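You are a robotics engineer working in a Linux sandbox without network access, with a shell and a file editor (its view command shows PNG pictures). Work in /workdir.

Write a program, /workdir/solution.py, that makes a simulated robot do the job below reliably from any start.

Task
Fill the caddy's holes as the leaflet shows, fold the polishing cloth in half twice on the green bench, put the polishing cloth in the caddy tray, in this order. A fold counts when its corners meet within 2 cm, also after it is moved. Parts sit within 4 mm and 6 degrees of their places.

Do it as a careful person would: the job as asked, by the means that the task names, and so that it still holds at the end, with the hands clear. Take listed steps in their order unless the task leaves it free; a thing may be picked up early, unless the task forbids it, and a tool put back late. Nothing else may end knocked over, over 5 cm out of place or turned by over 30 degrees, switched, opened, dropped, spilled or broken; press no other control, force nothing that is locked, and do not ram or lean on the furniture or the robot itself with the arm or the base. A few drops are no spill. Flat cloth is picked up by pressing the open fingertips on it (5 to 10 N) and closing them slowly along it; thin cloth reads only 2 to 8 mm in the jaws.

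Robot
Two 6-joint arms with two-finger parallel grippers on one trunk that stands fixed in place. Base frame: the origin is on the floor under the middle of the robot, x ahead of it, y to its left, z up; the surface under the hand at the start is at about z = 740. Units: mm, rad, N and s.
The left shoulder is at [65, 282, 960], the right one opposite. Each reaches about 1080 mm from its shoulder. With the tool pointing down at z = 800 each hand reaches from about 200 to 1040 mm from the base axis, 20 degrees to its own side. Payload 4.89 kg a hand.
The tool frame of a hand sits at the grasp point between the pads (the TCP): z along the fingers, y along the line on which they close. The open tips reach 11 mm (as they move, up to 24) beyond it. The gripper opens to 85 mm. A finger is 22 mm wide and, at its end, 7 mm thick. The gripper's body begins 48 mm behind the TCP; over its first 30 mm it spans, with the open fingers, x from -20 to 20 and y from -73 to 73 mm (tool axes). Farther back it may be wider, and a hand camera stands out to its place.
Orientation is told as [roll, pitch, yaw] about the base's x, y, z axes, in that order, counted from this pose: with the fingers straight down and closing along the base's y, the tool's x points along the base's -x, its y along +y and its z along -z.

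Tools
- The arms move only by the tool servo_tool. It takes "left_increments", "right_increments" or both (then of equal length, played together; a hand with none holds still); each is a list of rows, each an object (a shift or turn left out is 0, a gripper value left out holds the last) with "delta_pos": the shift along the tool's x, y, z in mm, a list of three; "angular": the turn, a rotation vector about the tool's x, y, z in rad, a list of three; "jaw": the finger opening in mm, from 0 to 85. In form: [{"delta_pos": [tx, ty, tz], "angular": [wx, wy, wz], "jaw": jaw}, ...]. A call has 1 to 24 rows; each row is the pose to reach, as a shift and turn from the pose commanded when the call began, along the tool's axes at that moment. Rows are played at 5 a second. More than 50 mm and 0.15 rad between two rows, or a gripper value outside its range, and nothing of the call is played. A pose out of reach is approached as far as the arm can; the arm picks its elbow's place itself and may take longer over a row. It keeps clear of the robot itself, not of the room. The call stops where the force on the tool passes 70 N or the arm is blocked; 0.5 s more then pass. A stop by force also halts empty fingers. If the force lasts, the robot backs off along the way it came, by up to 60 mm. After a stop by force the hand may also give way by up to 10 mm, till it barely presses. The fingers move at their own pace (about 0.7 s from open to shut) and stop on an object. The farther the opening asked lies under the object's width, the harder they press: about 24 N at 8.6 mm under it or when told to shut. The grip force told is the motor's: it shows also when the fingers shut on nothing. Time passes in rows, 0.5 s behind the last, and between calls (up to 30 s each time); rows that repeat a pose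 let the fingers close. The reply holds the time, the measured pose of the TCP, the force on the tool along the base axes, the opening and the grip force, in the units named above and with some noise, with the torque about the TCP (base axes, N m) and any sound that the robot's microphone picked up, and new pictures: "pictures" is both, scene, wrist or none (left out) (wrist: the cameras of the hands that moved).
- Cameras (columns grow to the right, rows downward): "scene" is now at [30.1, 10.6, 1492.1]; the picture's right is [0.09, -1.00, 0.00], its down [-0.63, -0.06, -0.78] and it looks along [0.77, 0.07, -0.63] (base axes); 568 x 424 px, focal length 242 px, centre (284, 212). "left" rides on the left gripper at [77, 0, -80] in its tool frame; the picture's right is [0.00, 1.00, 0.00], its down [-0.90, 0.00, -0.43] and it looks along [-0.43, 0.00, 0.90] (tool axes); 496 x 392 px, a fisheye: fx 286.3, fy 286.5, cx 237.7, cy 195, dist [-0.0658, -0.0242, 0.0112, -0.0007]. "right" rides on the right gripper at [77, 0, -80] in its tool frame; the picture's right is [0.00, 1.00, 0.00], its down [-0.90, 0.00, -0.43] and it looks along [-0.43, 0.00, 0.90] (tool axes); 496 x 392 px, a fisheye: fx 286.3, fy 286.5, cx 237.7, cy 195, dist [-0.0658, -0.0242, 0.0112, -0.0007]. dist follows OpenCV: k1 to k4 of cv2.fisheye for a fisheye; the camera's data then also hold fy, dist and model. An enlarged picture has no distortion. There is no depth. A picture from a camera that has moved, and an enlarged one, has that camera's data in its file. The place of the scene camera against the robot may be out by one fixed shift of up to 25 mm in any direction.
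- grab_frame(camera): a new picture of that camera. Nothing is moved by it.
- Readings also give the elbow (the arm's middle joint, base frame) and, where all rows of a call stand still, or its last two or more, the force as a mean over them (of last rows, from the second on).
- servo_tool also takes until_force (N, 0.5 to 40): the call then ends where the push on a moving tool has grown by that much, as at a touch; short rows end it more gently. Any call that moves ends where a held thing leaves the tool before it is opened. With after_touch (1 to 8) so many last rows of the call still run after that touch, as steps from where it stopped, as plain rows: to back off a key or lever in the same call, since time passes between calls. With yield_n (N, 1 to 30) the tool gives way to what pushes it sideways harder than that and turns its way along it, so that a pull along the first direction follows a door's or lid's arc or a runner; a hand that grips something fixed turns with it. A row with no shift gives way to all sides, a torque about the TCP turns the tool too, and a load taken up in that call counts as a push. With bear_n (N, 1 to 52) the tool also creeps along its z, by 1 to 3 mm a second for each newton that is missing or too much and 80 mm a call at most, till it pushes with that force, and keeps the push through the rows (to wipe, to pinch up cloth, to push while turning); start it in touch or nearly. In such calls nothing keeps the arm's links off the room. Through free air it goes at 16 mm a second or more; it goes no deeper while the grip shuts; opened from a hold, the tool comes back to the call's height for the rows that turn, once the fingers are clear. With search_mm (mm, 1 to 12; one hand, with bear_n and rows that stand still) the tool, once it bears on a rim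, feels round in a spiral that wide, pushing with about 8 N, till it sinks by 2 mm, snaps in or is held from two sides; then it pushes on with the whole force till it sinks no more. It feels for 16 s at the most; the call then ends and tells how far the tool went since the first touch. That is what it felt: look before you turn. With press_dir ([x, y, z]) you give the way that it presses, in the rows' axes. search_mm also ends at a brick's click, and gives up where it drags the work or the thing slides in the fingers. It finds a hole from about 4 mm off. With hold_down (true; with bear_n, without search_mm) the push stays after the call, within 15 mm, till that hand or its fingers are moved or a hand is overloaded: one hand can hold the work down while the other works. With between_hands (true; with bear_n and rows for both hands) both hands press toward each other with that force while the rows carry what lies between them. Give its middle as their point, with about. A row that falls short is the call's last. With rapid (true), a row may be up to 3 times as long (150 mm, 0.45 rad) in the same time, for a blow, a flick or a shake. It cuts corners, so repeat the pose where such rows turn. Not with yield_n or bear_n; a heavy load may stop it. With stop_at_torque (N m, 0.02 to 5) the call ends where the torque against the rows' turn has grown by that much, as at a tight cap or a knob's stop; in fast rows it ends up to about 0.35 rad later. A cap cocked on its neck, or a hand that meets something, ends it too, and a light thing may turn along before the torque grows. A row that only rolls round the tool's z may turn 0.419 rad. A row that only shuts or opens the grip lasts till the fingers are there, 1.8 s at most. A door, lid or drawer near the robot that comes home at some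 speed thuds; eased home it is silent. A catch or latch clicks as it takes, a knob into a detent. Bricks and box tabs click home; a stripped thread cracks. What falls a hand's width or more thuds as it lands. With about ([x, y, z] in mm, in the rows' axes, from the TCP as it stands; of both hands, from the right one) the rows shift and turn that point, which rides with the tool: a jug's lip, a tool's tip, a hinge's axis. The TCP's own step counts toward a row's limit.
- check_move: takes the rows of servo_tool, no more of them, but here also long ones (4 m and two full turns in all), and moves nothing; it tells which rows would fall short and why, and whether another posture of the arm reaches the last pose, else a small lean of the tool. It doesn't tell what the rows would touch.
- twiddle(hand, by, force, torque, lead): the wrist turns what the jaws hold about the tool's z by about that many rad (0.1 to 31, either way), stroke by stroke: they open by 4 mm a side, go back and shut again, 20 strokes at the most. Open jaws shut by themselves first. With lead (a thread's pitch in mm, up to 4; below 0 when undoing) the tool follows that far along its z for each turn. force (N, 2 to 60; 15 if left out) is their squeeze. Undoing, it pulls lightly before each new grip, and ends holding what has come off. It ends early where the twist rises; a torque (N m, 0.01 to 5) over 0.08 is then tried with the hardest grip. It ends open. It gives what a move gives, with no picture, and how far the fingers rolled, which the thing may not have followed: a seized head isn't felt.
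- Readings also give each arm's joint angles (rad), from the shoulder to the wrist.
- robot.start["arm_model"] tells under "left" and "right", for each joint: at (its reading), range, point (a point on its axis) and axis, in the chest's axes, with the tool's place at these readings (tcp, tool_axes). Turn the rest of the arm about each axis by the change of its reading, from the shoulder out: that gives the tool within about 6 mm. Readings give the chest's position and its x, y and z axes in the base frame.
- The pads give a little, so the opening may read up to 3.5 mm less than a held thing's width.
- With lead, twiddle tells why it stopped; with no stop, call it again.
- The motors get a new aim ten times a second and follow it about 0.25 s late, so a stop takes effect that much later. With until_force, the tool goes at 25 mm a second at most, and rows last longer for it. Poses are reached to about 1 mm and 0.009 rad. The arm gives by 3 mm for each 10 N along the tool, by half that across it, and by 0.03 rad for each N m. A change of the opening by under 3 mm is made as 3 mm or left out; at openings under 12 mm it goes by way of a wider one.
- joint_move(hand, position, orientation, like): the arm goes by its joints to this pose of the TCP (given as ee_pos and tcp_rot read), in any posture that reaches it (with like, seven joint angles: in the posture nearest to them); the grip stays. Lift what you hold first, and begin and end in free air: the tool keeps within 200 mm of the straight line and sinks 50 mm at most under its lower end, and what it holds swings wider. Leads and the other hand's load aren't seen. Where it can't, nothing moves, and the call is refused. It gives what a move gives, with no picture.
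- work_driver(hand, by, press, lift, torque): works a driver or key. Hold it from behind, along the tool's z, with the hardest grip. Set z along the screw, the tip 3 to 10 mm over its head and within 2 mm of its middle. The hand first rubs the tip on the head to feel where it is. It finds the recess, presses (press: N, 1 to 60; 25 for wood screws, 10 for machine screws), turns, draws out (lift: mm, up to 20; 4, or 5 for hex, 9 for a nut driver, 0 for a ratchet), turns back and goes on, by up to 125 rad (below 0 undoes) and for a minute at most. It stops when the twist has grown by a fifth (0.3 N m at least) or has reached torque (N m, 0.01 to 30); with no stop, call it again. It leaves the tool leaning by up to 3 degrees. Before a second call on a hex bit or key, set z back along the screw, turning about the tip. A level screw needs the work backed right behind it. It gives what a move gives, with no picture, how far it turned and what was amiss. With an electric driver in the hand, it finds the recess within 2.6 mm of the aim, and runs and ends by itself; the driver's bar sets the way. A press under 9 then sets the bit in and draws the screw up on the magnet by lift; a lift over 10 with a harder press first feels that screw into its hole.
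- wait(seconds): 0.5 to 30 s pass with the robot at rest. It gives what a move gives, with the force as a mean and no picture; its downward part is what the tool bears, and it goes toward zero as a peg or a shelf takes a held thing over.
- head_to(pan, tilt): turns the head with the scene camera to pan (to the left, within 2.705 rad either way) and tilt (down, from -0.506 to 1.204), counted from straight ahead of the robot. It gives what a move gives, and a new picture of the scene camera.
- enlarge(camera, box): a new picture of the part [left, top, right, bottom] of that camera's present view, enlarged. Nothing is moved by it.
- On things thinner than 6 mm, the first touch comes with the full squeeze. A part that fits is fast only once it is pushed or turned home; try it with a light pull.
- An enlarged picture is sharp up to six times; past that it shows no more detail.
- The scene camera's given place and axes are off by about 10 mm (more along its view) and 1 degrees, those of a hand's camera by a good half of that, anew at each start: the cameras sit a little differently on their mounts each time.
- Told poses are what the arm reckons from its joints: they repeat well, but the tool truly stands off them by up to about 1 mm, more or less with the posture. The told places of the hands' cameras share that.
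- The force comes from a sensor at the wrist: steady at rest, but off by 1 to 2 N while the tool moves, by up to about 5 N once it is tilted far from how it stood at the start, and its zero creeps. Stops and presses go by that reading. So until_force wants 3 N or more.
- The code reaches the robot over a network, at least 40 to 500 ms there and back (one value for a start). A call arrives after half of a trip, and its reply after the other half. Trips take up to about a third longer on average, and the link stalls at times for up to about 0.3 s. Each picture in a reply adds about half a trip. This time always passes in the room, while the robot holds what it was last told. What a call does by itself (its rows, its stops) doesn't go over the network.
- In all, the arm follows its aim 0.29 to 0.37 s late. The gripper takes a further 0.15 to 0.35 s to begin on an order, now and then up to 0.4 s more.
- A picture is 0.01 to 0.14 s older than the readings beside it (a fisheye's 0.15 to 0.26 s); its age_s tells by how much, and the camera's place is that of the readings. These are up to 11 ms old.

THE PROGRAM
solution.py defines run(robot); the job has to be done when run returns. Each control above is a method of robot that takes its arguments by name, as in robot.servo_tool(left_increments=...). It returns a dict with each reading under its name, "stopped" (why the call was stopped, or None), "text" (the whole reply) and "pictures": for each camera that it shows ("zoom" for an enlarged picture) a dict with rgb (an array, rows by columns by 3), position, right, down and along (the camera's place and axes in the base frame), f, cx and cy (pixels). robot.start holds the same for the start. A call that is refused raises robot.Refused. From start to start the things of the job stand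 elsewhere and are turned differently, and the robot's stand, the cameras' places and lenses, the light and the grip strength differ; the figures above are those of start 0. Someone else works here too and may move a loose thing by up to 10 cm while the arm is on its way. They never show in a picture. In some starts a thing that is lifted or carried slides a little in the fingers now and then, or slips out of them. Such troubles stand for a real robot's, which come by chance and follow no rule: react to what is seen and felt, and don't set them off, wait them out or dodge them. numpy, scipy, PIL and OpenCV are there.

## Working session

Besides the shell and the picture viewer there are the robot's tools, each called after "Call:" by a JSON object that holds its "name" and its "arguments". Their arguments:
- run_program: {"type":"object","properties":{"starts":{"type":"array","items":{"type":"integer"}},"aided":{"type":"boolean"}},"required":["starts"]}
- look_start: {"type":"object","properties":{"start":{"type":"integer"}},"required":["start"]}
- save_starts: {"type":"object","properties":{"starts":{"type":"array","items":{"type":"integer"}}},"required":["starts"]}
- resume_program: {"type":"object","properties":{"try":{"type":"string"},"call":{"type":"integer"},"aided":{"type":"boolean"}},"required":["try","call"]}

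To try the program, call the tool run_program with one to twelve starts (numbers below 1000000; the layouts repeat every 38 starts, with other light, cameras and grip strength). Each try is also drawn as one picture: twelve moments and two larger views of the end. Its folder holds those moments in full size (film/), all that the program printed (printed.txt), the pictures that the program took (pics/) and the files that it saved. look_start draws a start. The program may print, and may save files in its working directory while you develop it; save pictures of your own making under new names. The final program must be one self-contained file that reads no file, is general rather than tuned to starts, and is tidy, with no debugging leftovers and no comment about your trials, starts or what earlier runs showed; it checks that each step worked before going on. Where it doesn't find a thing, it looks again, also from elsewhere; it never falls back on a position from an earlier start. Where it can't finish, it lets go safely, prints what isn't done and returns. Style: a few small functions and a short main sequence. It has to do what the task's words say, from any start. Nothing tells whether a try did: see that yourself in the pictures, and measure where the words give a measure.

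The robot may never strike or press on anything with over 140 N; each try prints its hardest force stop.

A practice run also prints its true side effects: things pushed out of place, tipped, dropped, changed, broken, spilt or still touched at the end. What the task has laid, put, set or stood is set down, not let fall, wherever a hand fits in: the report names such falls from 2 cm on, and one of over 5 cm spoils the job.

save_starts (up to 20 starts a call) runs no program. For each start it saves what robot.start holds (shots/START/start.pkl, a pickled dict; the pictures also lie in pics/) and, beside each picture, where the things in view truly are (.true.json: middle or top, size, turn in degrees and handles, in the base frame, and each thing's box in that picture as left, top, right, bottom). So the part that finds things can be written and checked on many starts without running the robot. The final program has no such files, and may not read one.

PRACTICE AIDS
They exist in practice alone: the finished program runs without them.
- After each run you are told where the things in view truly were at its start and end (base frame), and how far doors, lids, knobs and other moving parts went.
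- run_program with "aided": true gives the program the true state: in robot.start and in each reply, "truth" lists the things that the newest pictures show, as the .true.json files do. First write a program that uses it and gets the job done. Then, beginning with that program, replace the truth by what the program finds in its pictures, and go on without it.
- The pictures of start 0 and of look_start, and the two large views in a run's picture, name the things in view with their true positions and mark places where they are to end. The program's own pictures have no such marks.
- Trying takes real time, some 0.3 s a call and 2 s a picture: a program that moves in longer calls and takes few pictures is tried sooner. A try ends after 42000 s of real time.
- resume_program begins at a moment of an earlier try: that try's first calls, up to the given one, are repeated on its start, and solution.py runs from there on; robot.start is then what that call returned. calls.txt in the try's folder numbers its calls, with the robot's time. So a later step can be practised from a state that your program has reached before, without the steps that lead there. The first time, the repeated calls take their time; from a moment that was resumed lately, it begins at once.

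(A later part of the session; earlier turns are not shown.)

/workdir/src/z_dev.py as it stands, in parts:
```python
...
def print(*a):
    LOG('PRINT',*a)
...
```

View /workdir/view/a.png

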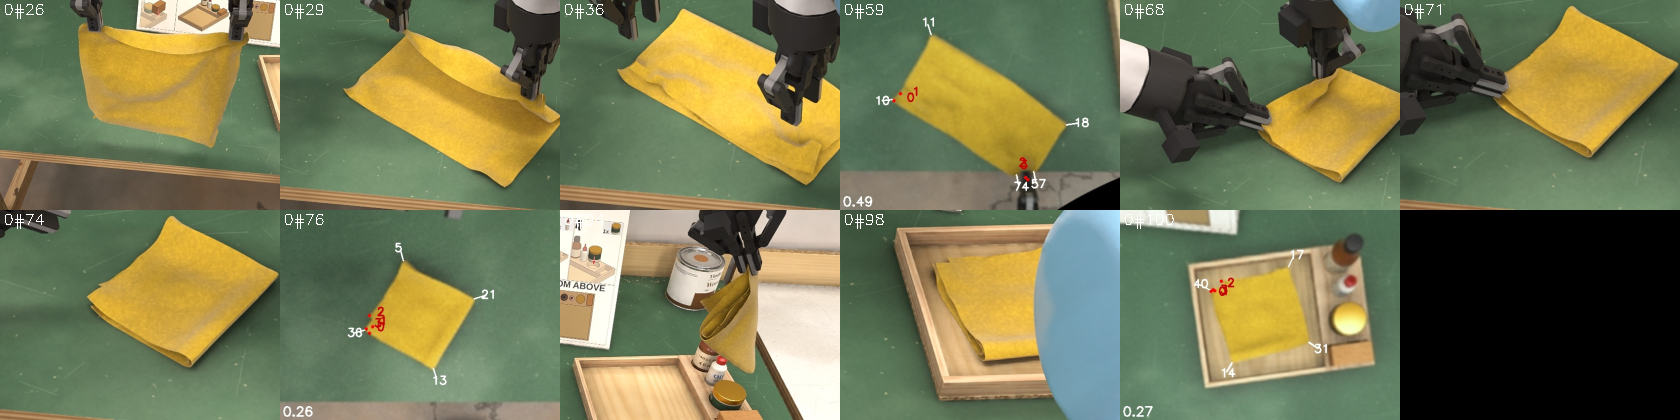

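```bash
cd /workdir && awk '/^plan cork/{c++} c==1' runs/050_start18/log.txt | grep -v -e "TRUE [^c]" -e pictures | sed -E 's/servo t=[0-9.]+\/[0-9]+ //' | cut -c1-130 | sed -n '1,44p'; grep "TRUE polishing caddy" runs/050_start18/log.txt | tail -2;  grep -c "^depth" runs/050_start*/log.txt | tr '\n' ' '; grep -A25 "^def insert" old/f_parts_v1.py
```

```text
plan cork block False 1.49 left 0.0 [877.1 251.9 740. ] [725.  25. 740.]
  #67 L10 [878.2 251.8 899.0] [ 0  0 42] F[0.2 -0.1 0.0] w85.2 g0 R10 [540.6 -521.1 1120.1] [0 0 0] F[-0.5 -0.6 -1.4] w85.2 g0 
  #69 L2 [876.3 252.0 848.6] [ 0  0 43] F[0.3 0.4 0.3] w85.2 g0 
  #71 L8 [876.6 252.0 782.6] [ 0  0 43] F[0.3 0.5 0.6] w85.2 g0 {'until_force': 6}
closer 0.74 [0.  0.1 0. ]
  #73 L1 [876.8 252.2 782.7] [ 0  0 42] F[0.5 0.0 0.5] w85.2 g0 
  #74 L4 [876.8 252.1 783.0] [ 0  0 42] F[0.7 0.1 0.7] w70.1 g38 
      TRUE cork block [877.0, 252.0, 763.0] -138.0 0
  #75 L2 [876.3 251.8 802.8] [ 0  0 42] F[0.6 0.1 0.0] w70.1 g37 
      TRUE cork block [876.0, 252.0, 782.0] -138.0 0
  #76 L9 [724.7 25.8 795.7] [0 0 0] F[0.4 0.1 0.0] w70.1 g37 
      TRUE cork block [725.0, 26.0, 775.0] 180.0 0
  #77 L12 [724.8 25.4 783.2] [0 0 0] F[0.5 0.0 1.2] w70.1 g37 {'until_force': 4} stopped in row 10 (left hand): touch
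      TRUE cork block [725.0, 26.0, 763.0] 180.0 0
  #78 L2 [724.7 25.4 783.1] [0 0 0] F[0.5 0.2 0.6] w82.2 g0 
      TRUE cork block [725.0, 25.0, 762.0] 180.0 0
  #79 L6 [725.3 25.6 907.7] [0 1 0] F[0.3 0.2 -0.6] w82.2 g0 
  #80 L8 [719.3 218.7 1199.9] [0 0 0] F[0.0 -0.2 0.1] w84.9 g0 R8 [719.4 -220.3 1199.8] [0 0 0] F[-0.4 -0.8 -0.7] w85.2 g0 
      TRUE polishing caddy [825.0, -229.0, 754.0] -11.0 0
runs/050_start0/log.txt:4 runs/050_start10/log.txt:4 runs/050_start12/log.txt:4 runs/050_start15/log.txt:12 runs/050_start18/log.txt:3 runs/050_start19/log.txt:8 runs/050_start2/log.txt:4 runs/050_start21/log.txt:13 runs/050_start3/log.txt:5 runs/050_start4/log.txt:12 runs/050_start5/log.txt:48 runs/050_start9/log.txt:4 def insert(rig, scene, part, plan, inside):
    """Lines the held part up with its hole and lowers it till it stands on the hole's floor."""
    hand, caddy = plan.hand, scene.places[CADDY.name]
    in_caddy = relative(caddy, plan.target)
    for _ in range(3):
        view = rig.view(hand)
        fit, caddy = refine(view, CADDY, caddy, (2, 0.7))
        if fit < 0.2:
            raise Trouble("the caddy is not where it was")
        LOG('caddy fit',fit,caddy.p,np.degrees(heading(caddy.R[:,0])))
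        pose = joined(rig.pose(hand), inside)
        f2, p2 = match(view, part.shape, pose, 6, 0.6, WOOD)
        LOG('in hand fit',f2,p2.p-pose.p)
        seat = holding(joined(caddy, in_caddy), inside)
        rig.move({hand: [seat.shifted(26 * UP)]}, 10)
        rig.move({hand: [seat.shifted(25 * UP)]})
        rig.move({hand: [seat.shifted(-4 * UP)]}, 2, until_force=4)
        LOG('depth',rig.pose(hand).p-seat.p)
        short = rig.pose(hand).p[2] - seat.p[2]
        if short > 3:
            feeling = {"search_mm": 4} if short > 16 else {}
            rig.rows({hand: [{}] * 8}, bear_n=8, press_dir=(-UP @ seat.R).tolist(), **feeling)
            LOG('searched',rig.pose(hand).p-seat.p)
        if rig.pose(hand).p[2] < seat.p[2] + 9:
            return
        rig.move({hand: [seat.shifted(34 * UP)]}, 10)
```

```bash
cd /workdir; grep "^plan" runs/050_start18/log.txt | cut -c1-90 | head -7; for s in 5 15 21 4 19 3; do echo == $s; grep -e "^plan" -e ^depth -e ^searched -e "^caddy fit" -e PRINT runs/050_start$s/log.txt | sed -E 's/^(plan [a-z]+ [a-z]+ [A-Za-z]+ [0-9.]+ [a-z]+ [0-9.]+).*/\n\1/; s/caddy fit ([0-9.]+).*/f\1/; s/(depth|searched) \[ *[-0-9.]+ +[-0-9.]+ +([-0-9.]+) *\]/\1\2/; s/depth/d/; s/PRINT.*/!/' | paste -sd' ' | cut -c1-190 | awk 'gsub(/ d[-0-9]/,"&")>1' | head -4; done
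```

```text
plan shellac bottle True 0.0 left 0.0 [634.1 -61.9 740. ] [ 767.7 -106.8  746. ]
plan oil dropper True 0.05 right 0.0 [774.   83.6 740. ] [ 813.3 -116.   746. ]
plan beeswax jar True 7.08 right 2.5 [878.7  42.3 740. ] [ 867.4 -126.8  746. ]
plan cork block False 1.49 left 0.0 [877.1 251.9 740. ] [725.  25. 740.]
plan cork block False 0.52 left 0.0 [725.4  24.7 740. ] [725.  25. 740.]
plan cork block False 0.53 left 0.0 [726.   23.6 740. ] [725.  25. 740.]
plan cork block False 0.52 left 0.0 [726.2  24.4 740. ] [725.  25. 740.]
== 5
 plan shellac bottle True 0.03 right 0.0 f0.67 d-0.  plan oil dropper True 0.87 right 0.0 f0.44 d22. f0.46 d-0.2  plan beeswax jar True 3.75 right 0.0 f0.39 d0.1  plan cork block False 0.83 
== 15
 plan shellac bottle False 0.02 left 0.0  plan shellac bottle True 0.02 right 0.0 f0.47 d0.1  plan oil dropper True 2.28 right 0.0 f0.41 d-0.1  plan beeswax jar True 10.24 left 5.0 f0.5 d11.
== 21
 plan shellac bottle True 0.04 right 0.0 f0.72 d0.3  plan oil dropper False 0.04 left 0.0  plan oil dropper True 2.99 right 0.0 f0.7 d-0.1  plan beeswax jar True 11.47 right 5.0 f0.63 d20.8 
== 4
 plan shellac bottle True 0.01 right 0.0 f0.44 d5.2 searched5.1  plan oil dropper True 13.98 right 5.0 f0.49 d0.1  plan beeswax jar False 0.02 left 0.0  plan beeswax jar True 3.71 right 0.0 
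== 19
== 3
 plan shellac bottle True 5.05 right 5.0 f0.61 d0.1  plan oil dropper True 0.39 right 0.0 f0.7 d6.6 searched6.5  plan beeswax jar True 4.18 right 0.0 f0.63 d0.  plan cork block False 0.88 le
```

```bash
cd /workdir && cat > dev/inserts.py <<'E'
import sys,glob,re
for d in sorted(glob.glob(f'/workdir/runs/{sys.argv[1]}_start*')):
    out=[];cur=None
    for l in open(d+'/log.txt'):
        w=l.replace('[',' ').replace(']',' ').split()
        if l.startswith('plan'): cur=[w[2],w[3][0],w[4],w[5][0],'lean'+w[6]];out.append(cur)
        elif l.startswith('depth'): cur.append('d'+w[3])
        elif l.startswith('searched'): cur.append('s'+w[3])
        elif l.startswith('PRINT') and cur: cur.append('!'+' '.join(w[-4:]))
        elif l.startswith('SITE'): break
    o=[' '.join(c) for c in out if len(c)>6 or c[-1][0]=='!']
    print(d.split('start')[-1],len(out),' | '.join(o[:5]))
E
python3 dev/inserts.py 050; for s in 15 21; do awk '/^plan beeswax jar True/{c++} c==1' runs/050_start$s/log.txt | grep -e "TRUE bee" -e ^depth -e ^searched -e ^closer -e ^plan -e "TRUE polishing caddy" | head -16 | sed 's/ *TRUE beeswax jar//' | paste -sd';'; done; awk '/^plan cork block True/{c++} c==1' runs/050_start5/log.txt | grep -e "TRUE cork" -e ^depth -e ^searched -e ^closer -e ^plan -e "TRUE polishing caddy" -e "^caddy" | head -18 | sed 's/ *TRUE cork block//' | paste -sd';'
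```

```text
0 7 bottle T 0.02 r lean0.0 d2.5 s2.4 | block T 8.48 r lean0.0 d3.6 s3.3
10 5 dropper T 0.05 l lean0.0 d2. s1.9 | block T 12.22 l lean2.5 !not in the jaws
12 5 jar T 3.84 l lean0.0 !not where it was
15 6 jar T 10.24 l lean5.0 d11.8 s-0.2 | block T 11.02 r lean0.0 d22.2 d22.1 d22.2 d21.8 d21.8 d21.9 d22. d21.9 d-0.1
18 24 block F 0.52 l lean0.0 !not in its hole
19 13 bottle T 0.02 r lean0.0 !now the measured one | dropper T 0.03 r lean0.0 !now the measured one | dropper F 23.82 l lean17.25 !now the measured one | dropper F 24.5 r lean17.25 !now the measured one | dropper T 0.02 r lean0.0 d3.3 s3.3
2 7 bottle T 0.04 l lean0.0 !now the measured one | jar T 9.6 l lean5.0 !now the measured one | jar T 9.61 l lean5.0 !now the measured one
21 6 jar T 11.47 r lean5.0 d20.8 d0.1 | block T 14.47 r lean0.0 d22. d22. d21.6 d21.8 d21.8 d21.6 d22. d21.8 d21.7 s-0.4
3 5 dropper T 0.39 r lean0.0 d6.6 s6.5 | block T 7.64 r lean0.0 d21.9 d0.1
4 5 bottle T 0.01 r lean0.0 d5.2 s5.1 | block T 7.67 r lean0.0 d22.3 d22.3 d22.2 d22.3 d22.1 d22.4 d22.2 d22.2 d22. s0.1
5 22 dropper T 0.87 r lean0.0 d22. d-0.2 | block T 9.09 r lean0.0 d22.4 d22.4 | block T 9.07 r lean0.0 d22. d21.8 | block T 9.06 r lean0.0 d22.4 d22.5 d22. d22.3 | block T 9.01 r lean0.0 d22.2 d22.2
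9 7 bottle T 0.04 r lean0.0 !now the measured one | dropper T 3.24 r lean0.0 d2.6 s2.5 | block F 8.42 r lean7.5 !not in the jaws
plan beeswax jar True 10.24 left 5.0 [821.2 261.7 740. ] [ 711.2 -293.3  746. ];closer 0.77 [1.  0.1 0. ]; [822.0, 262.0, 892.0] 44.0 0; [709.0, -292.0, 808.0] -20.0 0; [711.0, -292.0, 802.0] -20.0 0;      TRUE polishing caddy [806.0, -352.0, 754.0] 70.0 0; [711.0, -292.0, 785.0] -20.0 0;depth [ 0.3 -0.7 11.8]; [711.0, -292.0, 773.0] -20.0 0;searched [ 0.6 -0.9 -0.2];plan cork block False 0.73 left 0.0 [833.3 400.6 740. ] [700. -60. 740.];closer 0.64 [-0.4 -0.1  0. ];plan cork block True 11.02 right 0.0 [699.5 -60.7 740. ] [ 730.3 -236.9  746. ];closer 0.71 [0.3 0.5 0. ];depth [ 0.   0.5 22.2];depth [-0.2 -0.3 22.1]
plan beeswax jar True 11.47 right 5.0 [918.1  -9.  740. ] [ 874.  -339.8  746. ];closer 0.65 [ 0.1 -0.   0. ]; [917.0, -7.0, 767.0] 75.0 0; [918.0, -7.0, 908.0] 75.0 0; [873.0, -341.0, 808.0] 100.0 0; [873.0, -341.0, 809.0] 100.0 0; [874.0, -340.0, 803.0] 100.0 0; [874.0, -340.0, 801.0] 100.0 0;      TRUE polishing caddy [769.0, -307.0, 754.0] -95.0 0; [874.0, -340.0, 794.0] 100.0 0;depth [ 0.1  0.4 20.8]; [873.0, -340.0, 808.0] 100.0 0; [873.0, -341.0, 803.0] 100.0 0; [873.0, -340.0, 802.0] 100.0 0;      TRUE polishing caddy [768.0, -307.0, 754.0] -95.0 0; [873.0, -341.0, 773.0] 100.0 0
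plan cork block True 9.09 right 0.0 [ 611.4 -186.2  740. ] [ 917.  -502.7  746. ];closer 0.55 [-1.2 -0.   0. ]; [611.0, -186.0, 763.0] 134.0 0; [610.0, -187.0, 902.0] 134.0 0; [917.0, -504.0, 803.0] 119.0 0; [918.0, -504.0, 803.0] 119.0 0;caddy fit 0.29 [ 782.3 -483.1  740. ] -62.3; [917.0, -508.0, 798.0] 118.0 0; [918.0, -507.0, 798.0] 118.0 0; [918.0, -507.0, 791.0] 118.0 0;depth [-0.   0.5 22.4]; [917.0, -507.0, 804.0] 118.0 0; [917.0, -507.0, 803.0] 118.0 0;caddy fit 0.24 [ 783.  -483.2  740. ] -63.4; [917.0, -511.0, 798.0] 116.0 0; [918.0, -510.0, 798.0] 116.0 0; [918.0, -510.0, 791.0] 117.0 0;depth [ 0.   0.1 22.4]
```

```bash
cd /workdir && wc -l src/*.py && cat src/g_cloth.py
```

```text
   62 src/a_head.py
   55 src/b_models.py
  128 src/c_view.py
   66 src/d_calib.py
   20 src/e1.py
   22 src/e2.py
  156 src/e_rig.py
   70 src/exp_base.py
  305 src/f_parts.py
  513 src/g_cloth.py
    7 src/x1.py
   22 src/x2.py
   35 src/x_base.py
    9 src/y_main.py
   73 src/z_dev.py
 1543 total
# ---------------------------------------------------------------- seeing the cloth

CLOTH = 297.0  # its side
HEM = 28  # an edge is held this far from its corner
OVERHANG = 24.0  # of a stack of corners that is to be taken by its faces

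# hems: where the left hand and the right would hold the corner's edges, with x into the cloth
Corner = namedtuple("Corner", "p inward doubt hems", defaults=(0, None))
Sheet = namedtuple("Sheet", "outline corners cover")  # cover: the share of the whole cloth's area
Site = namedtuple("Site", "front right points")  # the free part of the bench, and the caddy


def largest(mask):
    """The largest connected part of a mask."""
    count, labels, stats, _ = cv2.connectedComponentsWithStats(mask)
    if count < 2:
        raise Trouble("there is nothing to be seen")
    return labels == 1 + stats[1:, cv2.CC_STAT_AREA].argmax()


def find_site(scene):
    """The bench's front edge, and how near to the caddy a hand may work."""
    top = largest(tidy(scene.bare | scene.cloth, 7))
    front = np.median([MAP_POINTS[column.argmax(), 0, 0] for column in top.T if column.sum() > 60])
    points = obstacles(scene._replace(cloth=0 * scene.cloth))
    right = (points[:, 1] + np.where(points[:, 2] > BENCH + 70, 110, 50)).max()
    return Site(front - 4, max(right, -90), points)


def corner_at(outline, i, doubt):
    def around(*steps):
        return outline.take(np.add(i, steps), 0, mode="wrap")

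    hems = {}
    for hand, side in SIDE.items():
        before, spot, after = around(side * HEM - 16, side * HEM, side * HEM + 16)
        hems[hand] = Pose(spot, turn(heading(after - before) + np.pi / 2))
    return Corner(outline[i], unit(around(-35, -20, 20, 35).mean(0) - outline[i]), doubt, hems)


def corners_of(outline):
    """The pointed places of an outline. The less one is like a flat corner of the cloth, the more doubt."""
    def angle(span):
        a, b = (np.roll(outline, k, 0) - outline for k in (span, -span))
        return np.degrees(np.arctan2(np.cross(b, a)[:, 2], (a * b).sum(1))) % 360

    near, middle, far = angle(10), angle(25), angle(45)
    corners = []
    for i in np.argsort(near + middle):
        if middle[i] < 145 and all(norm(outline[i] - other.p) > 30 for other in corners):
            doubt = (max(near[i] - 104, 0) + max(middle[i] - 98, 0) + 0.5 * max(far[i] - 96, 0)
                     + 0.3 * max(85 - middle[i], 0))
            corners.append(corner_at(outline, i, doubt))
    return corners


def sheet_in(view, centre, site):
    """The cloth as this picture shows it over the bench around centre."""
    cells = 330
    over_bench = centre[0] + np.arange(-cells, cells + 1)[:, None] > site.front + 5
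    yellow = colours(view.plan(centre, cells, 1.0), np.where(over_bench, 0.2, 0.4))[1]
    contours = cv2.findContours(tidy(yellow, 3), cv2.RETR_EXTERNAL, cv2.CHAIN_APPROX_NONE)[0]
    contour = max(contours, key=cv2.contourArea, default=None)
    if contour is None or cv2.contourArea(contour) < 2000:
        raise Trouble("the cloth is not to be seen")
    points = gaussian_filter1d(contour[:, 0, ::-1] - float(cells), 1.5, axis=0, mode="wrap")
    arc = np.r_[0, np.cumsum(norm(np.diff(points, axis=0), axis=1))]
    outline = centre + np.stack([np.interp(np.arange(arc[-1]), arc, c) for c in (*points.T, 0 * arc)], 1)
    return Sheet(outline, corners_of(outline), cv2.contourArea(contour) / CLOTH ** 2)


def lookout(hand, target):
    """A pose from which the hand's camera sees all round the target, as squarely as the arm allows."""
    yaw = arm_plane(hand, tool(target))[0]
    for tilt in np.arange(0, 0.9, 0.05):
        pose = tool(target, yaw, 0.2 - tilt)
        pose = Pose(pose.at((26, 0, -430)), pose.R)
        if reaches(hand, pose):
            break
    return pose


def see_cloth(rig, site, hand, centre):
    """Looks down on the cloth, and again from elsewhere unless it lies around centre."""
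    for _ in range(3):
        centre = xyz(centre, BENCH + 2)
        rig.move({**aside(rig), hand: [lookout(hand, centre)]})
        sheet = sheet_in(rig.view(hand), centre, site)
        SHEET(rig, sheet)
        before, centre = centre, (sheet.outline.min(0) + sheet.outline.max(0)) / 2
        if norm(centre - before) < 100:
            break
    return sheet


def corner_near(sheet, point, within):
    near = [corner for corner in sheet.corners if norm((corner.p - point)[:2]) < within]
    CLOSE(point, near)
    if not near:
        raise Trouble("a corner of the cloth is not where it should be")
    return min(near, key=lambda corner: corner.doubt + norm(corner.p - point))


def corner_in(view, site, point, within):
    return corner_near(sheet_in(view, xyz(point, BENCH + 2), site), point, within)


def is_oblong(sheet, width, length):
    """Whether the cloth lies as a neat oblong; its sides are given as shares of the cloth's."""
    sides = np.sort(cv2.minAreaRect(sheet.outline[:, :2].astype(np.float32))[1]) / CLOTH
    LOG('OBLONG',*sides,sheet.cover,sheet.cover/sides.prod())
    return np.abs(sides - (width, length)).max() < 0.08 and sheet.cover > 0.88 * sides.prod()


# ---------------------------------------------------------------- taking hold of the cloth

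# drift: how far the hand moves along its y for each mm by which the jaws close
Pinch = namedtuple("Pinch", "pose opening drift")
TIP = np.array([0, 0, tips(0)])


def holders(rig):
    return [hand for hand in HANDS if 0.7 < rig.width(hand) < 12]


def aside(rig):
    """Routes that take the empty hands out of the way."""
    return {hand: [parked(hand)] for hand in HANDS if hand not in holders(rig)}


def behind(corner, inset, height=3):
    """The pose of a hand over a corner's bisector, closing across it."""
    return tool(xyz(corner.p + inset * corner.inward, BENCH + height) + TIP, heading(corner.inward))


def tip_pinch(hand, corner, deeper=0):
    """Takes just the tip, and so a single corner even from a heap."""
    return Pinch(behind(corner, 4 + deeper), 44, 0)


def hem_pinch(hand, corner, deeper=0):
    """Rucks up the edge beside a corner against the inner finger, which stands still.
    Held so, the cloth hangs flat and can be turned over."""
    hem = corner.hems[hand]
    yaw = heading(hem.R[:, 0]) - SIDE[hand] * np.pi / 2
    return Pinch(tool(hem.at((21 + deeper, 0, 1)) + TIP, yaw), 30, SIDE[hand] / 2)


def can_pinch(site, hand, pinch):
    return (reaches(hand, pinch.pose.shifted(20 * UP)) and pinch.pose.p[0] > site.front + 24
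            and clearance(hand, pinch.pose, pinch.opening, site.points) > 4)


def close_look(rig, site, hand, corner):
    """Brings the hand's camera right over a corner, and gives the corner as it shows from there."""
    rig.move({**{other: route * 2 for other, route in aside(rig).items()},
              hand: [leaned(hand, behind(corner, 45, height)) for height in (170, 85)]})
    return corner_in(rig.view(hand), site, corner.p, 25)


def pinch_up(rig, site, hand, corner, style, depths=(0, 6, 12)):
    """Presses the open fingertips on a corner and closes them slowly; deeper, if that misses.
    Gives the corner as it showed from close by."""
    for deeper in depths:
        corner = close_look(rig, site, hand, corner) if corner.doubt < np.inf else corner
        pose, opening, drift = style(hand, corner, deeper)
        rig.move({hand: [leaned(hand, pose.shifted(30 * UP))]}, 20, jaw=opening)
        rig.move({hand: [pose]}, 5, until_force=6)
        for _ in range(5):
            width = rig.width(hand)
            closing = [{"jaw": float(jaw), "delta_pos": [0, drift * (width - jaw), 0]}
                       for jaw in [*np.arange(width - 4, 2, -4), 0, 0, 0, 0]]
            if not rig.rows({hand: [{}] * 4 + closing}, bear_n=7)["stopped"]:
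                break
        rig.grips[hand] = relative(rig.pose(hand), corner.hems[hand])
        rig.rows({hand: [{"delta_pos": [0, 0, -5]}] * 2})
        if hand in holders(rig):
            return corner
    raise Trouble("the fingers have missed the cloth")


def slide_out(rig, site, hand, corner, middle, bearing):
    """Presses the open fingertips on the folded cloth's middle, and turns and slides it till the corner
    juts out over the bench's edge with its bisector along the bearing. Gives the corner's new place."""
    angle = wrap(bearing - heading(corner.inward) - 1) + 1
    goal = np.array([site.front - OVERHANG, site.right + 100, corner.p[2]])
    rig.move({**{other: route * 2 for other, route in aside(rig).items()},
              hand: [leaned(hand, tool(xyz(middle, BENCH + z) + TIP, -angle / 2)) for z in (90, 14)]}, 30, jaw=60)
    rig.rows({hand: [{}] * 8}, bear_n=5)
    here = rig.pose(hand)
    rig.move({hand: [spun(here, angle, UP, here.local(corner.p)).shifted(goal - corner.p)]}, 7, bear_n=5)
    rig.rise([hand], 80)
    return Corner(goal, turn(bearing)[:, 0])


def front_in(view, site, y):
    """The bench's front edge as a picture from close by shows it."""
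    bare = tidy(colours(view.plan(np.array([site.front, y, BENCH]), 120, 1.0))[0], 5)[108:132]
    return site.front - 12 + np.median([column.argmax() for column in bare.T if column[-1]] or [12])


def scoop(hand, corner, front):
    """The openings and poses in which the lower finger runs along the bench's face, in under a corner."""
    brink = xyz(corner.p + (front - 2.5 - corner.p[0]) / corner.inward[0] * corner.inward, BENCH)
    beside = 65 * SIDE[hand]
    for tilt in np.arange(0.9, 0.55, -0.05):
        R = turn(-tilt, (0, 1, 0)) @ tool(UP, -SIDE[hand] * np.pi / 2).R
        way = [(jaw, Pose(brink + shift + R @ (0, SIDE[hand] * jaw / 2, -tips(jaw)), R))
               for jaw, *shift in ((40, -10, beside, 70), (40, -10, beside, -7), (40, 0, beside, -7),
                                   (40, 0, 0, -7), (15, 0, 0, -3), (0, 0, 0, 3))]
        if not cramped(hand, way[0][1]):
            break
    return way


def clamp(rig, site, hand, corner):
    """Takes a stack of corners that juts out over the bench's edge by its faces."""
    for _ in range(3):
        corner = close_look(rig, site, hand, corner)
        front = front_in(rig.view(hand), site, corner.p[1])
        LOG('FRONT',front,site.front)
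        if abs(front - OVERHANG - corner.p[0]) > 9:
            corner = slide_out(rig, site._replace(front=front), hand, corner, corner.p + 100 * corner.inward,
                               heading(corner.inward))
            continue
        for k, (jaw, pose) in enumerate(scoop(hand, corner, front)):
            rig.move({hand: [pose]}, 8 if k > 1 else 25, jaw=jaw)
        rig.jaws([hand], [0, 0])
        if hand in holders(rig):
            rig.grips[hand] = relative(rig.pose(hand), Pose(corner.p, turn(heading(corner.inward))))
            return
        release(rig, [hand])
    raise Trouble("the fingers have missed the folded cloth")


def release(rig, hands, opening=30):
    if hands:
        rig.jaws(hands, [opening] * 2)
        rig.move({hand: [leaned(hand, Pose(rig.pose(hand).at((0, 0, -35)) + z * UP, rig.pose(hand).R))
                         for z in (0, 100)] for hand in hands}, 20)


# ---------------------------------------------------------------- spreading the cloth

def span_of(poses):
    return norm(poses["left"].at(TIP) - poses["right"].at(TIP))


def abreast(centre, span, angle, yaws=None):
    """Both hands' poses, with the fingertips span apart on a line square to the heading angle."""
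    across = turn(angle)[:, 1] * span / 2
    yaws = angle + np.radians([-90, 90]) if yaws is None else yaws
    return {hand: leaned(hand, tool(centre + side * across + TIP, yaw)) for (hand, side), yaw in zip(SIDE.items(), yaws)}


def together(stops):
    return {hand: [stop[hand] for stop in stops] for hand in stops[0]}


def hoist_route(site, poses, span):
    """The way up to where the cloth hangs free, on which the hands keep their distance."""
    left, right = (poses[hand].at(TIP) for hand in HANDS)
    start = np.r_[(left + right) / 2 + 110 * UP, wrap(heading(left - right) - np.pi / 2),
                  [angles(hand, poses[hand])[2] for hand in HANDS]]
    end = np.r_[site.front + 25, site.right + 160, BENCH + CLOTH + 30, np.radians([0, -90, 90])]
    return [abreast(q[:3], span, q[3], q[4:]) for q in np.linspace(start, end, 5)]


def walk(rig, frame, span, way, step=30, **options):
    """Takes the fingertips abreast through the (x, z) of a frame."""
    stops = [abreast(frame.at((x, 0, z)), span, heading(frame.R[:, 0])) for x, z in way]
    return rig.move(together(stops), step, **options)


def hang(rig, site, wanted=0):
    """Hangs the cloth from both hands, which part to the wanted span if it allows. Gives the span."""
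    span = min(span_of(rig.poses()) - 6, 335)
    rig.move(together(hoist_route(site, rig.poses(), span)), 35)
    if span < wanted:
        middle = Pose(np.mean([pose.at(TIP) for pose in rig.poses().values()], 0), np.eye(3))
        taut = walk(rig, middle, wanted, [(0, 0)], 2, until_force=3)
        span = span_of(rig.poses()) - 12 * taut
        LOG('SPAN',span,taut)
    ZOOM(rig, (site.front + 20, site.right + 165, BENCH + 170), 190)
    return span


def lay_by_two(rig, site, span):
    """Lowers the cloth before the bench and draws it up over the edge, so that its lowest corners trail."""
    frame = Pose(np.array([site.front, site.right + max(span / 2, 150), BENCH]), np.eye(3))
    end = 325 if span < CLOTH else 265
    walk(rig, frame, span, ((-80, CLOTH + 20), (-80, 150), (end - 140, 150), (end, 10)))


def lay_by_one(rig, site, hand):
    """Hangs the cloth from one hand, so that it falls open, and trails it across the bench."""
    middle = np.array([site.front + 160, site.right + 220, BENCH + tips(0)])
    way = [rig.pose(hand).shifted(150 * UP)]
    way += [tool(middle + (k * 110, k * 180 * SIDE[hand], z), -SIDE[hand] * np.pi / 2)
            for k, z in ((-1, 430), (-0.6, 350), (0.8, 50), (1, 10))]
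    rig.move(aside(rig))
    rig.move({hand: [leaned(hand, stop) for stop in way]}, 35)


def set_down(rig, site):
    """Lays the cloth on the bench if it is held up, and lifts the hands clear."""
    release(rig, [hand for hand in HANDS if hand not in holders(rig) or rig.pose(hand).p[2] < BENCH + 60])
    if len(holders(rig)) == 2:
        lay_by_two(rig, site, hang(rig, site))
    elif holders(rig):
        lay_by_one(rig, site, *holders(rig))
    release(rig, holders(rig))


def open_edge(sheet, site):
    """The two near corners, by hand, if the cloth lies more or less open."""
    edges = [(np.inf, {})]
    for a, b in itertools.permutations(sheet.corners, 2):
        edge, ahead = {"left": a, "right": b}, unit(np.cross(a.p - b.p, UP))
        short = abs(CLOTH - norm(a.p - b.p))
        if (sheet.cover > 0.62 and short < 70 and ahead[0] > 0.5 and ((sheet.outline - a.p) @ ahead).min() > -35
                and all(can_pinch(site, hand, hem_pinch(hand, edge[hand])) for hand in HANDS)):
            edges.append((a.doubt + b.doubt + 2 * short, edge))
    return min(edges, key=lambda edge: edge[0])[1]


def next_corner(rig, site, sheet, hand):
    """The corner for the free hand that is likeliest to be a true one: a sharp one that has trailed.
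    For a first hold, any place of the outline will do at a pinch."""
    corners = sorted(sheet.corners, key=lambda corner: corner.doubt + 0.5 * corner.p[0])
    if not holders(rig):
        corners += [corner_at(sheet.outline, i, np.inf) for i in range(0, len(sheet.outline), 20)]
    for corner in corners:
        pinch = tip_pinch(hand, corner)
        stops = [{**rig.poses(), hand: pose} for pose in (pinch.pose, behind(corner, 45, 85))]
        stops += hoist_route(site, stops[0], span_of(stops[0]) - 6)
        if can_pinch(site, hand, pinch) and (not holders(rig) or min(apart(stop, pinch.opening) for stop in stops) > 12):
            return corner
    if not holders(rig):
        raise Trouble("the cloth is out of reach")


def spread(rig, site, centre):
    """Works hand over hand, each time keeping the surer corner and taking the one that trails, till
    the cloth is open. Then lays it out by an edge till it lies flat. Gives its near edge."""
    hand, doubts = "left" if centre[1] > -60 else "right", {}
    for _ in range(12):
        sheet = see_cloth(rig, site, hand, centre)
        if edge := open_edge(sheet, site):
            if not holders(rig) and is_oblong(sheet, 1, 1) and sheet.cover > 0.93:
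                return edge
            release(rig, holders(rig))
            for hand, corner in edge.items():
                pinch_up(rig, site, hand, corner, hem_pinch)
            lay_by_two(rig, site, hang(rig, site))
            release(rig, HANDS)
        else:
            if corner := next_corner(rig, site, sheet, hand):
                doubts[hand] = pinch_up(rig, site, hand, corner, tip_pinch).doubt
            if len(holders(rig)) == 2:
                lay_by_two(rig, site, hang(rig, site, CLOTH - 42))
                keeper, loser = sorted(HANDS, key=doubts.get)
                doubts[keeper] += 20
                release(rig, [loser])
            else:
                lay_by_one(rig, site, *holders(rig))
        hand, centre = "right" if "left" in holders(rig) else "left", (site.front + 180, site.right + 190)
    raise Trouble("the cloth does not come to lie flat")


# ---------------------------------------------------------------- folding the cloth

def arch(start, end):
    """The poses on which the fingertips carry an edge over a fold."""
    rotation = Rotation.from_matrix(end.R @ start.R.T).as_rotvec()
    way = end.at(TIP) - start.at(TIP)
    for share in np.linspace(0, 1, 13)[1:]:
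        R = turn(share, rotation) @ start.R
        along, up = share / 2 + (1 - np.cos(np.pi * share)) / 4, 0.4 * np.sin(np.pi * share)
        yield Pose(start.at(TIP) + along * way + up * norm(way) * UP - R @ TIP, R)


def turned_over(rig, hand, target, along, height):
    """The hand's pose that lays what it holds upside down on the target, by a fold square to along."""
    here, mirror = rig.pose(hand), np.eye(3) - 2 * np.outer(along, along)
    tip = xyz(target + mirror @ (here.at(TIP) - here.at(rig.grips[hand].p)), BENCH + height)
    R = mirror @ here.R * (1, -1, 1)
    return Pose(tip - R @ TIP, R)


def fold(rig, goals):
    rig.move({hand: [leaned(hand, pose) for pose in arch(rig.pose(hand), goals[hand])] for hand in HANDS}, 20)
    ZOOM(rig, np.mean([g.at(TIP) for g in goals.values()], 0), 130)


def see_folded(rig, site, hand, centre, length):
    sheet = see_cloth(rig, site, hand, centre)
    if not is_oblong(sheet, 0.5, length):
        raise Trouble("the cloth does not lie neatly folded")
    return sheet


def free_end(rig, site, frame, within):
    """The two corners of the laid end, by hand, and the frame that lies between them."""
    free = {hand: corner_in(view, site, frame.at((0, SIDE[hand] * CLOTH / 2, 0)), within)
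            for hand, view in zip(HANDS, rig.views(HANDS))}
    LOG('FREE',*[frame.local(c.p) for c in free.values()])
    edge = free["left"].p - free["right"].p
    if abs(norm(edge) - CLOTH) > 20:
        raise Trouble("the cloth's free end does not lie flat")
    return free, Pose(xyz(free["right"].p + edge / 2, BENCH), turn(heading(edge) - np.pi / 2))


def first_fold(rig, site, edge):
    """Hangs the cloth by an edge, draws half of it onto the bench, aslant, and lays the held corners
    on the free ones. Gives these."""
    for hand, corner in edge.items():
        pinch_up(rig, site, hand, corner, hem_pinch)
    span = hang(rig, site)
    frame = Pose(np.array([site.front + 105, site.right + 205, BENCH]), turn(-np.pi / 6))
    walk(rig, frame, span, ((-235, CLOTH), (-235, 200), (85, 200), (175, 125), (120, 115), (85, 80)), 25)
    ZOOM(rig, frame.at((60, 0, 20)), 150)
    frame = free_end(rig, site, frame, 60)[1]
    walk(rig, frame, span, [(62, 45)], 15)
    free = free_end(rig, site, frame, 25)[0]
    rig.move({hand: [leaned(hand, holding(Pose(free[hand].hems[hand].p + z * UP, frame.R), rig.grips[hand]))
                     for z in (25, 5)] for hand in HANDS}, 12)
    rig.rows({hand: [{}] * 6 + [{"jaw": jaw, "delta_pos": [0, -side * jaw / 2, 0]} for jaw in (12, 16, 20, 24, 28, 32, 32, 32)]
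              for hand, side in SIDE.items()}, bear_n=5)
    rig.rise(HANDS, 90)
    ZOOM(rig, frame.at((60, 0, 0)), 130)
    return free


def second_fold(rig, site, ends):
    """Turns the folded cloth's right end over onto the left one. Gives the stack of all four corners."""
    length = ends["left"].p - ends["right"].p
    pair = Corner(ends["right"].p, unit(length + np.cross(length, UP)))
    pair = slide_out(rig, site, "left", pair, pair.p + length / 2 + np.cross(length, UP) / 4, 0.26)
    clamp(rig, site, "left", pair)
    length = CLOTH * turn(np.pi / 4) @ pair.inward
    width = np.cross(length, UP) / 2
    sheet = see_folded(rig, site, "right", pair.p + (length + width) / 2, 1)
    crease, stack, beyond = (corner_near(sheet, pair.p + way, 60) for way in (width, length, length + width))
    pinch_up(rig, site, "right", crease, hem_pinch, (-14, -8, -2))
    along = unit(beyond.p - crease.p)
    fold(rig, {"left": turned_over(rig, "left", stack.p, along, 18),
               "right": turned_over(rig, "right", beyond.hems["left"].p + 5 * along, along, 16)})
    release(rig, ["right"])
    ZOOM(rig, stack.p + 100 * stack.inward, 110)
    release(rig, ["left"], 15)
    ZOOM(rig, stack.p + 100 * stack.inward, 110)
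    return stack


# ---------------------------------------------------------------- stowing the cloth

def tray_route(site, caddy, grip):
    """The right hand's way of trailing the folded cloth along that diagonal of the tray which suits best."""
    options = []
    for angle, skew, steeper in itertools.product((45, 135, 225, 315), (0, -12, 12), (0, 0.2, 0.4, 0.55)):
        frame = joined(caddy, Pose(np.array(TRAY), turn(np.radians(angle + skew))))
        way = [holding(Pose(frame.at((x, 0, z)), frame.R), grip) for x, z in ((75, 240), (85, 195), (0, 110), (-92, 12))]
        way = [spun(pose, steeper, frame.R[:, 1], (0, 0, tips(0))) for pose in way]
        route = [leaned("right", pose) for pose in way]
        gap = min(clearance("right", pose, 18, site.points) for pose in route)
        options.append((max(12 - gap, 0) + 5 * steeper + abs(skew) / 8 + twist("right", route[-1])
                        + 20 * sum(not reaches("right", pose) for pose in route + way[-1:]), route, angle, skew, steeper, gap))
    LOG('TRAY',*[(round(o[0],1),*o[2:]) for o in sorted(options, key=lambda o: o[0])[:1]])
    return min(options, key=lambda option: option[0])[1]


def stow(rig, site, caddy, stack):
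    """Takes the folded cloth by its four corners and lays it in the tray."""
    sheet = see_folded(rig, site, "left", stack.p + 100 * stack.inward, 0.5)
    stack, middle = corner_near(sheet, stack.p, 30), sheet.outline.mean(0)
    stack = slide_out(rig, site, "left", Corner(stack.p, unit(middle - stack.p)), middle, -0.15)
    clamp(rig, site, "right", stack)
    route = tray_route(site, caddy, rig.grips["right"])
    here = rig.pose("right")
    lift = [here.shifted(x * stack.inward + z * UP) for x, z in ((0, 30), (100, 180), (100, 340))]
    rig.move({"right": [leaned("right", pose) for pose in lift + [route[0].shifted(100 * UP)]]}, 35)
    ZOOM(rig, route[0].p, 160)
    rig.move({"right": route}, 20)
    release(rig, ["right"], 18)
    ZOOM(rig, caddy.at(TRAY), 110)


def check_stowed(rig, site, caddy):
    sheet = see_cloth(rig, site, "right", caddy.at(TRAY))
    LOG('STOWED',np.abs(caddy.local(sheet.outline) - TRAY)[:, :2].max())
    if np.abs(caddy.local(sheet.outline) - TRAY)[:, :2].max() > 108:
        raise Trouble("the cloth does not lie within the tray")
    if not is_oblong(sheet, 0.5, 0.5):
        raise Trouble("the cloth has not stayed folded")


def pack_cloth(rig, known):
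    for _ in range(2):
        scene = survey(rig, known, ())
        site = find_site(scene)
        LOG('SITE',*site[:2]);_pickle.dump((tuple(site),tuple(scene.places[CADDY.name])),open('site.pkl','wb'))
        try:
            spread(rig, site, MAP_POINTS[largest(scene.cloth)].mean(0))
            stack = second_fold(rig, site, first_fold(rig, site))
            stow(rig, site, survey(rig, known, ()).places[CADDY.name], stack)
            return check_stowed(rig, site, survey(rig, known, ()).places[CADDY.name])
        except Trouble as trouble:
            print(f"Trying again: {trouble}")
            set_down(rig, site)
    raise Trouble("the cloth does not lie folded in the tray")
```

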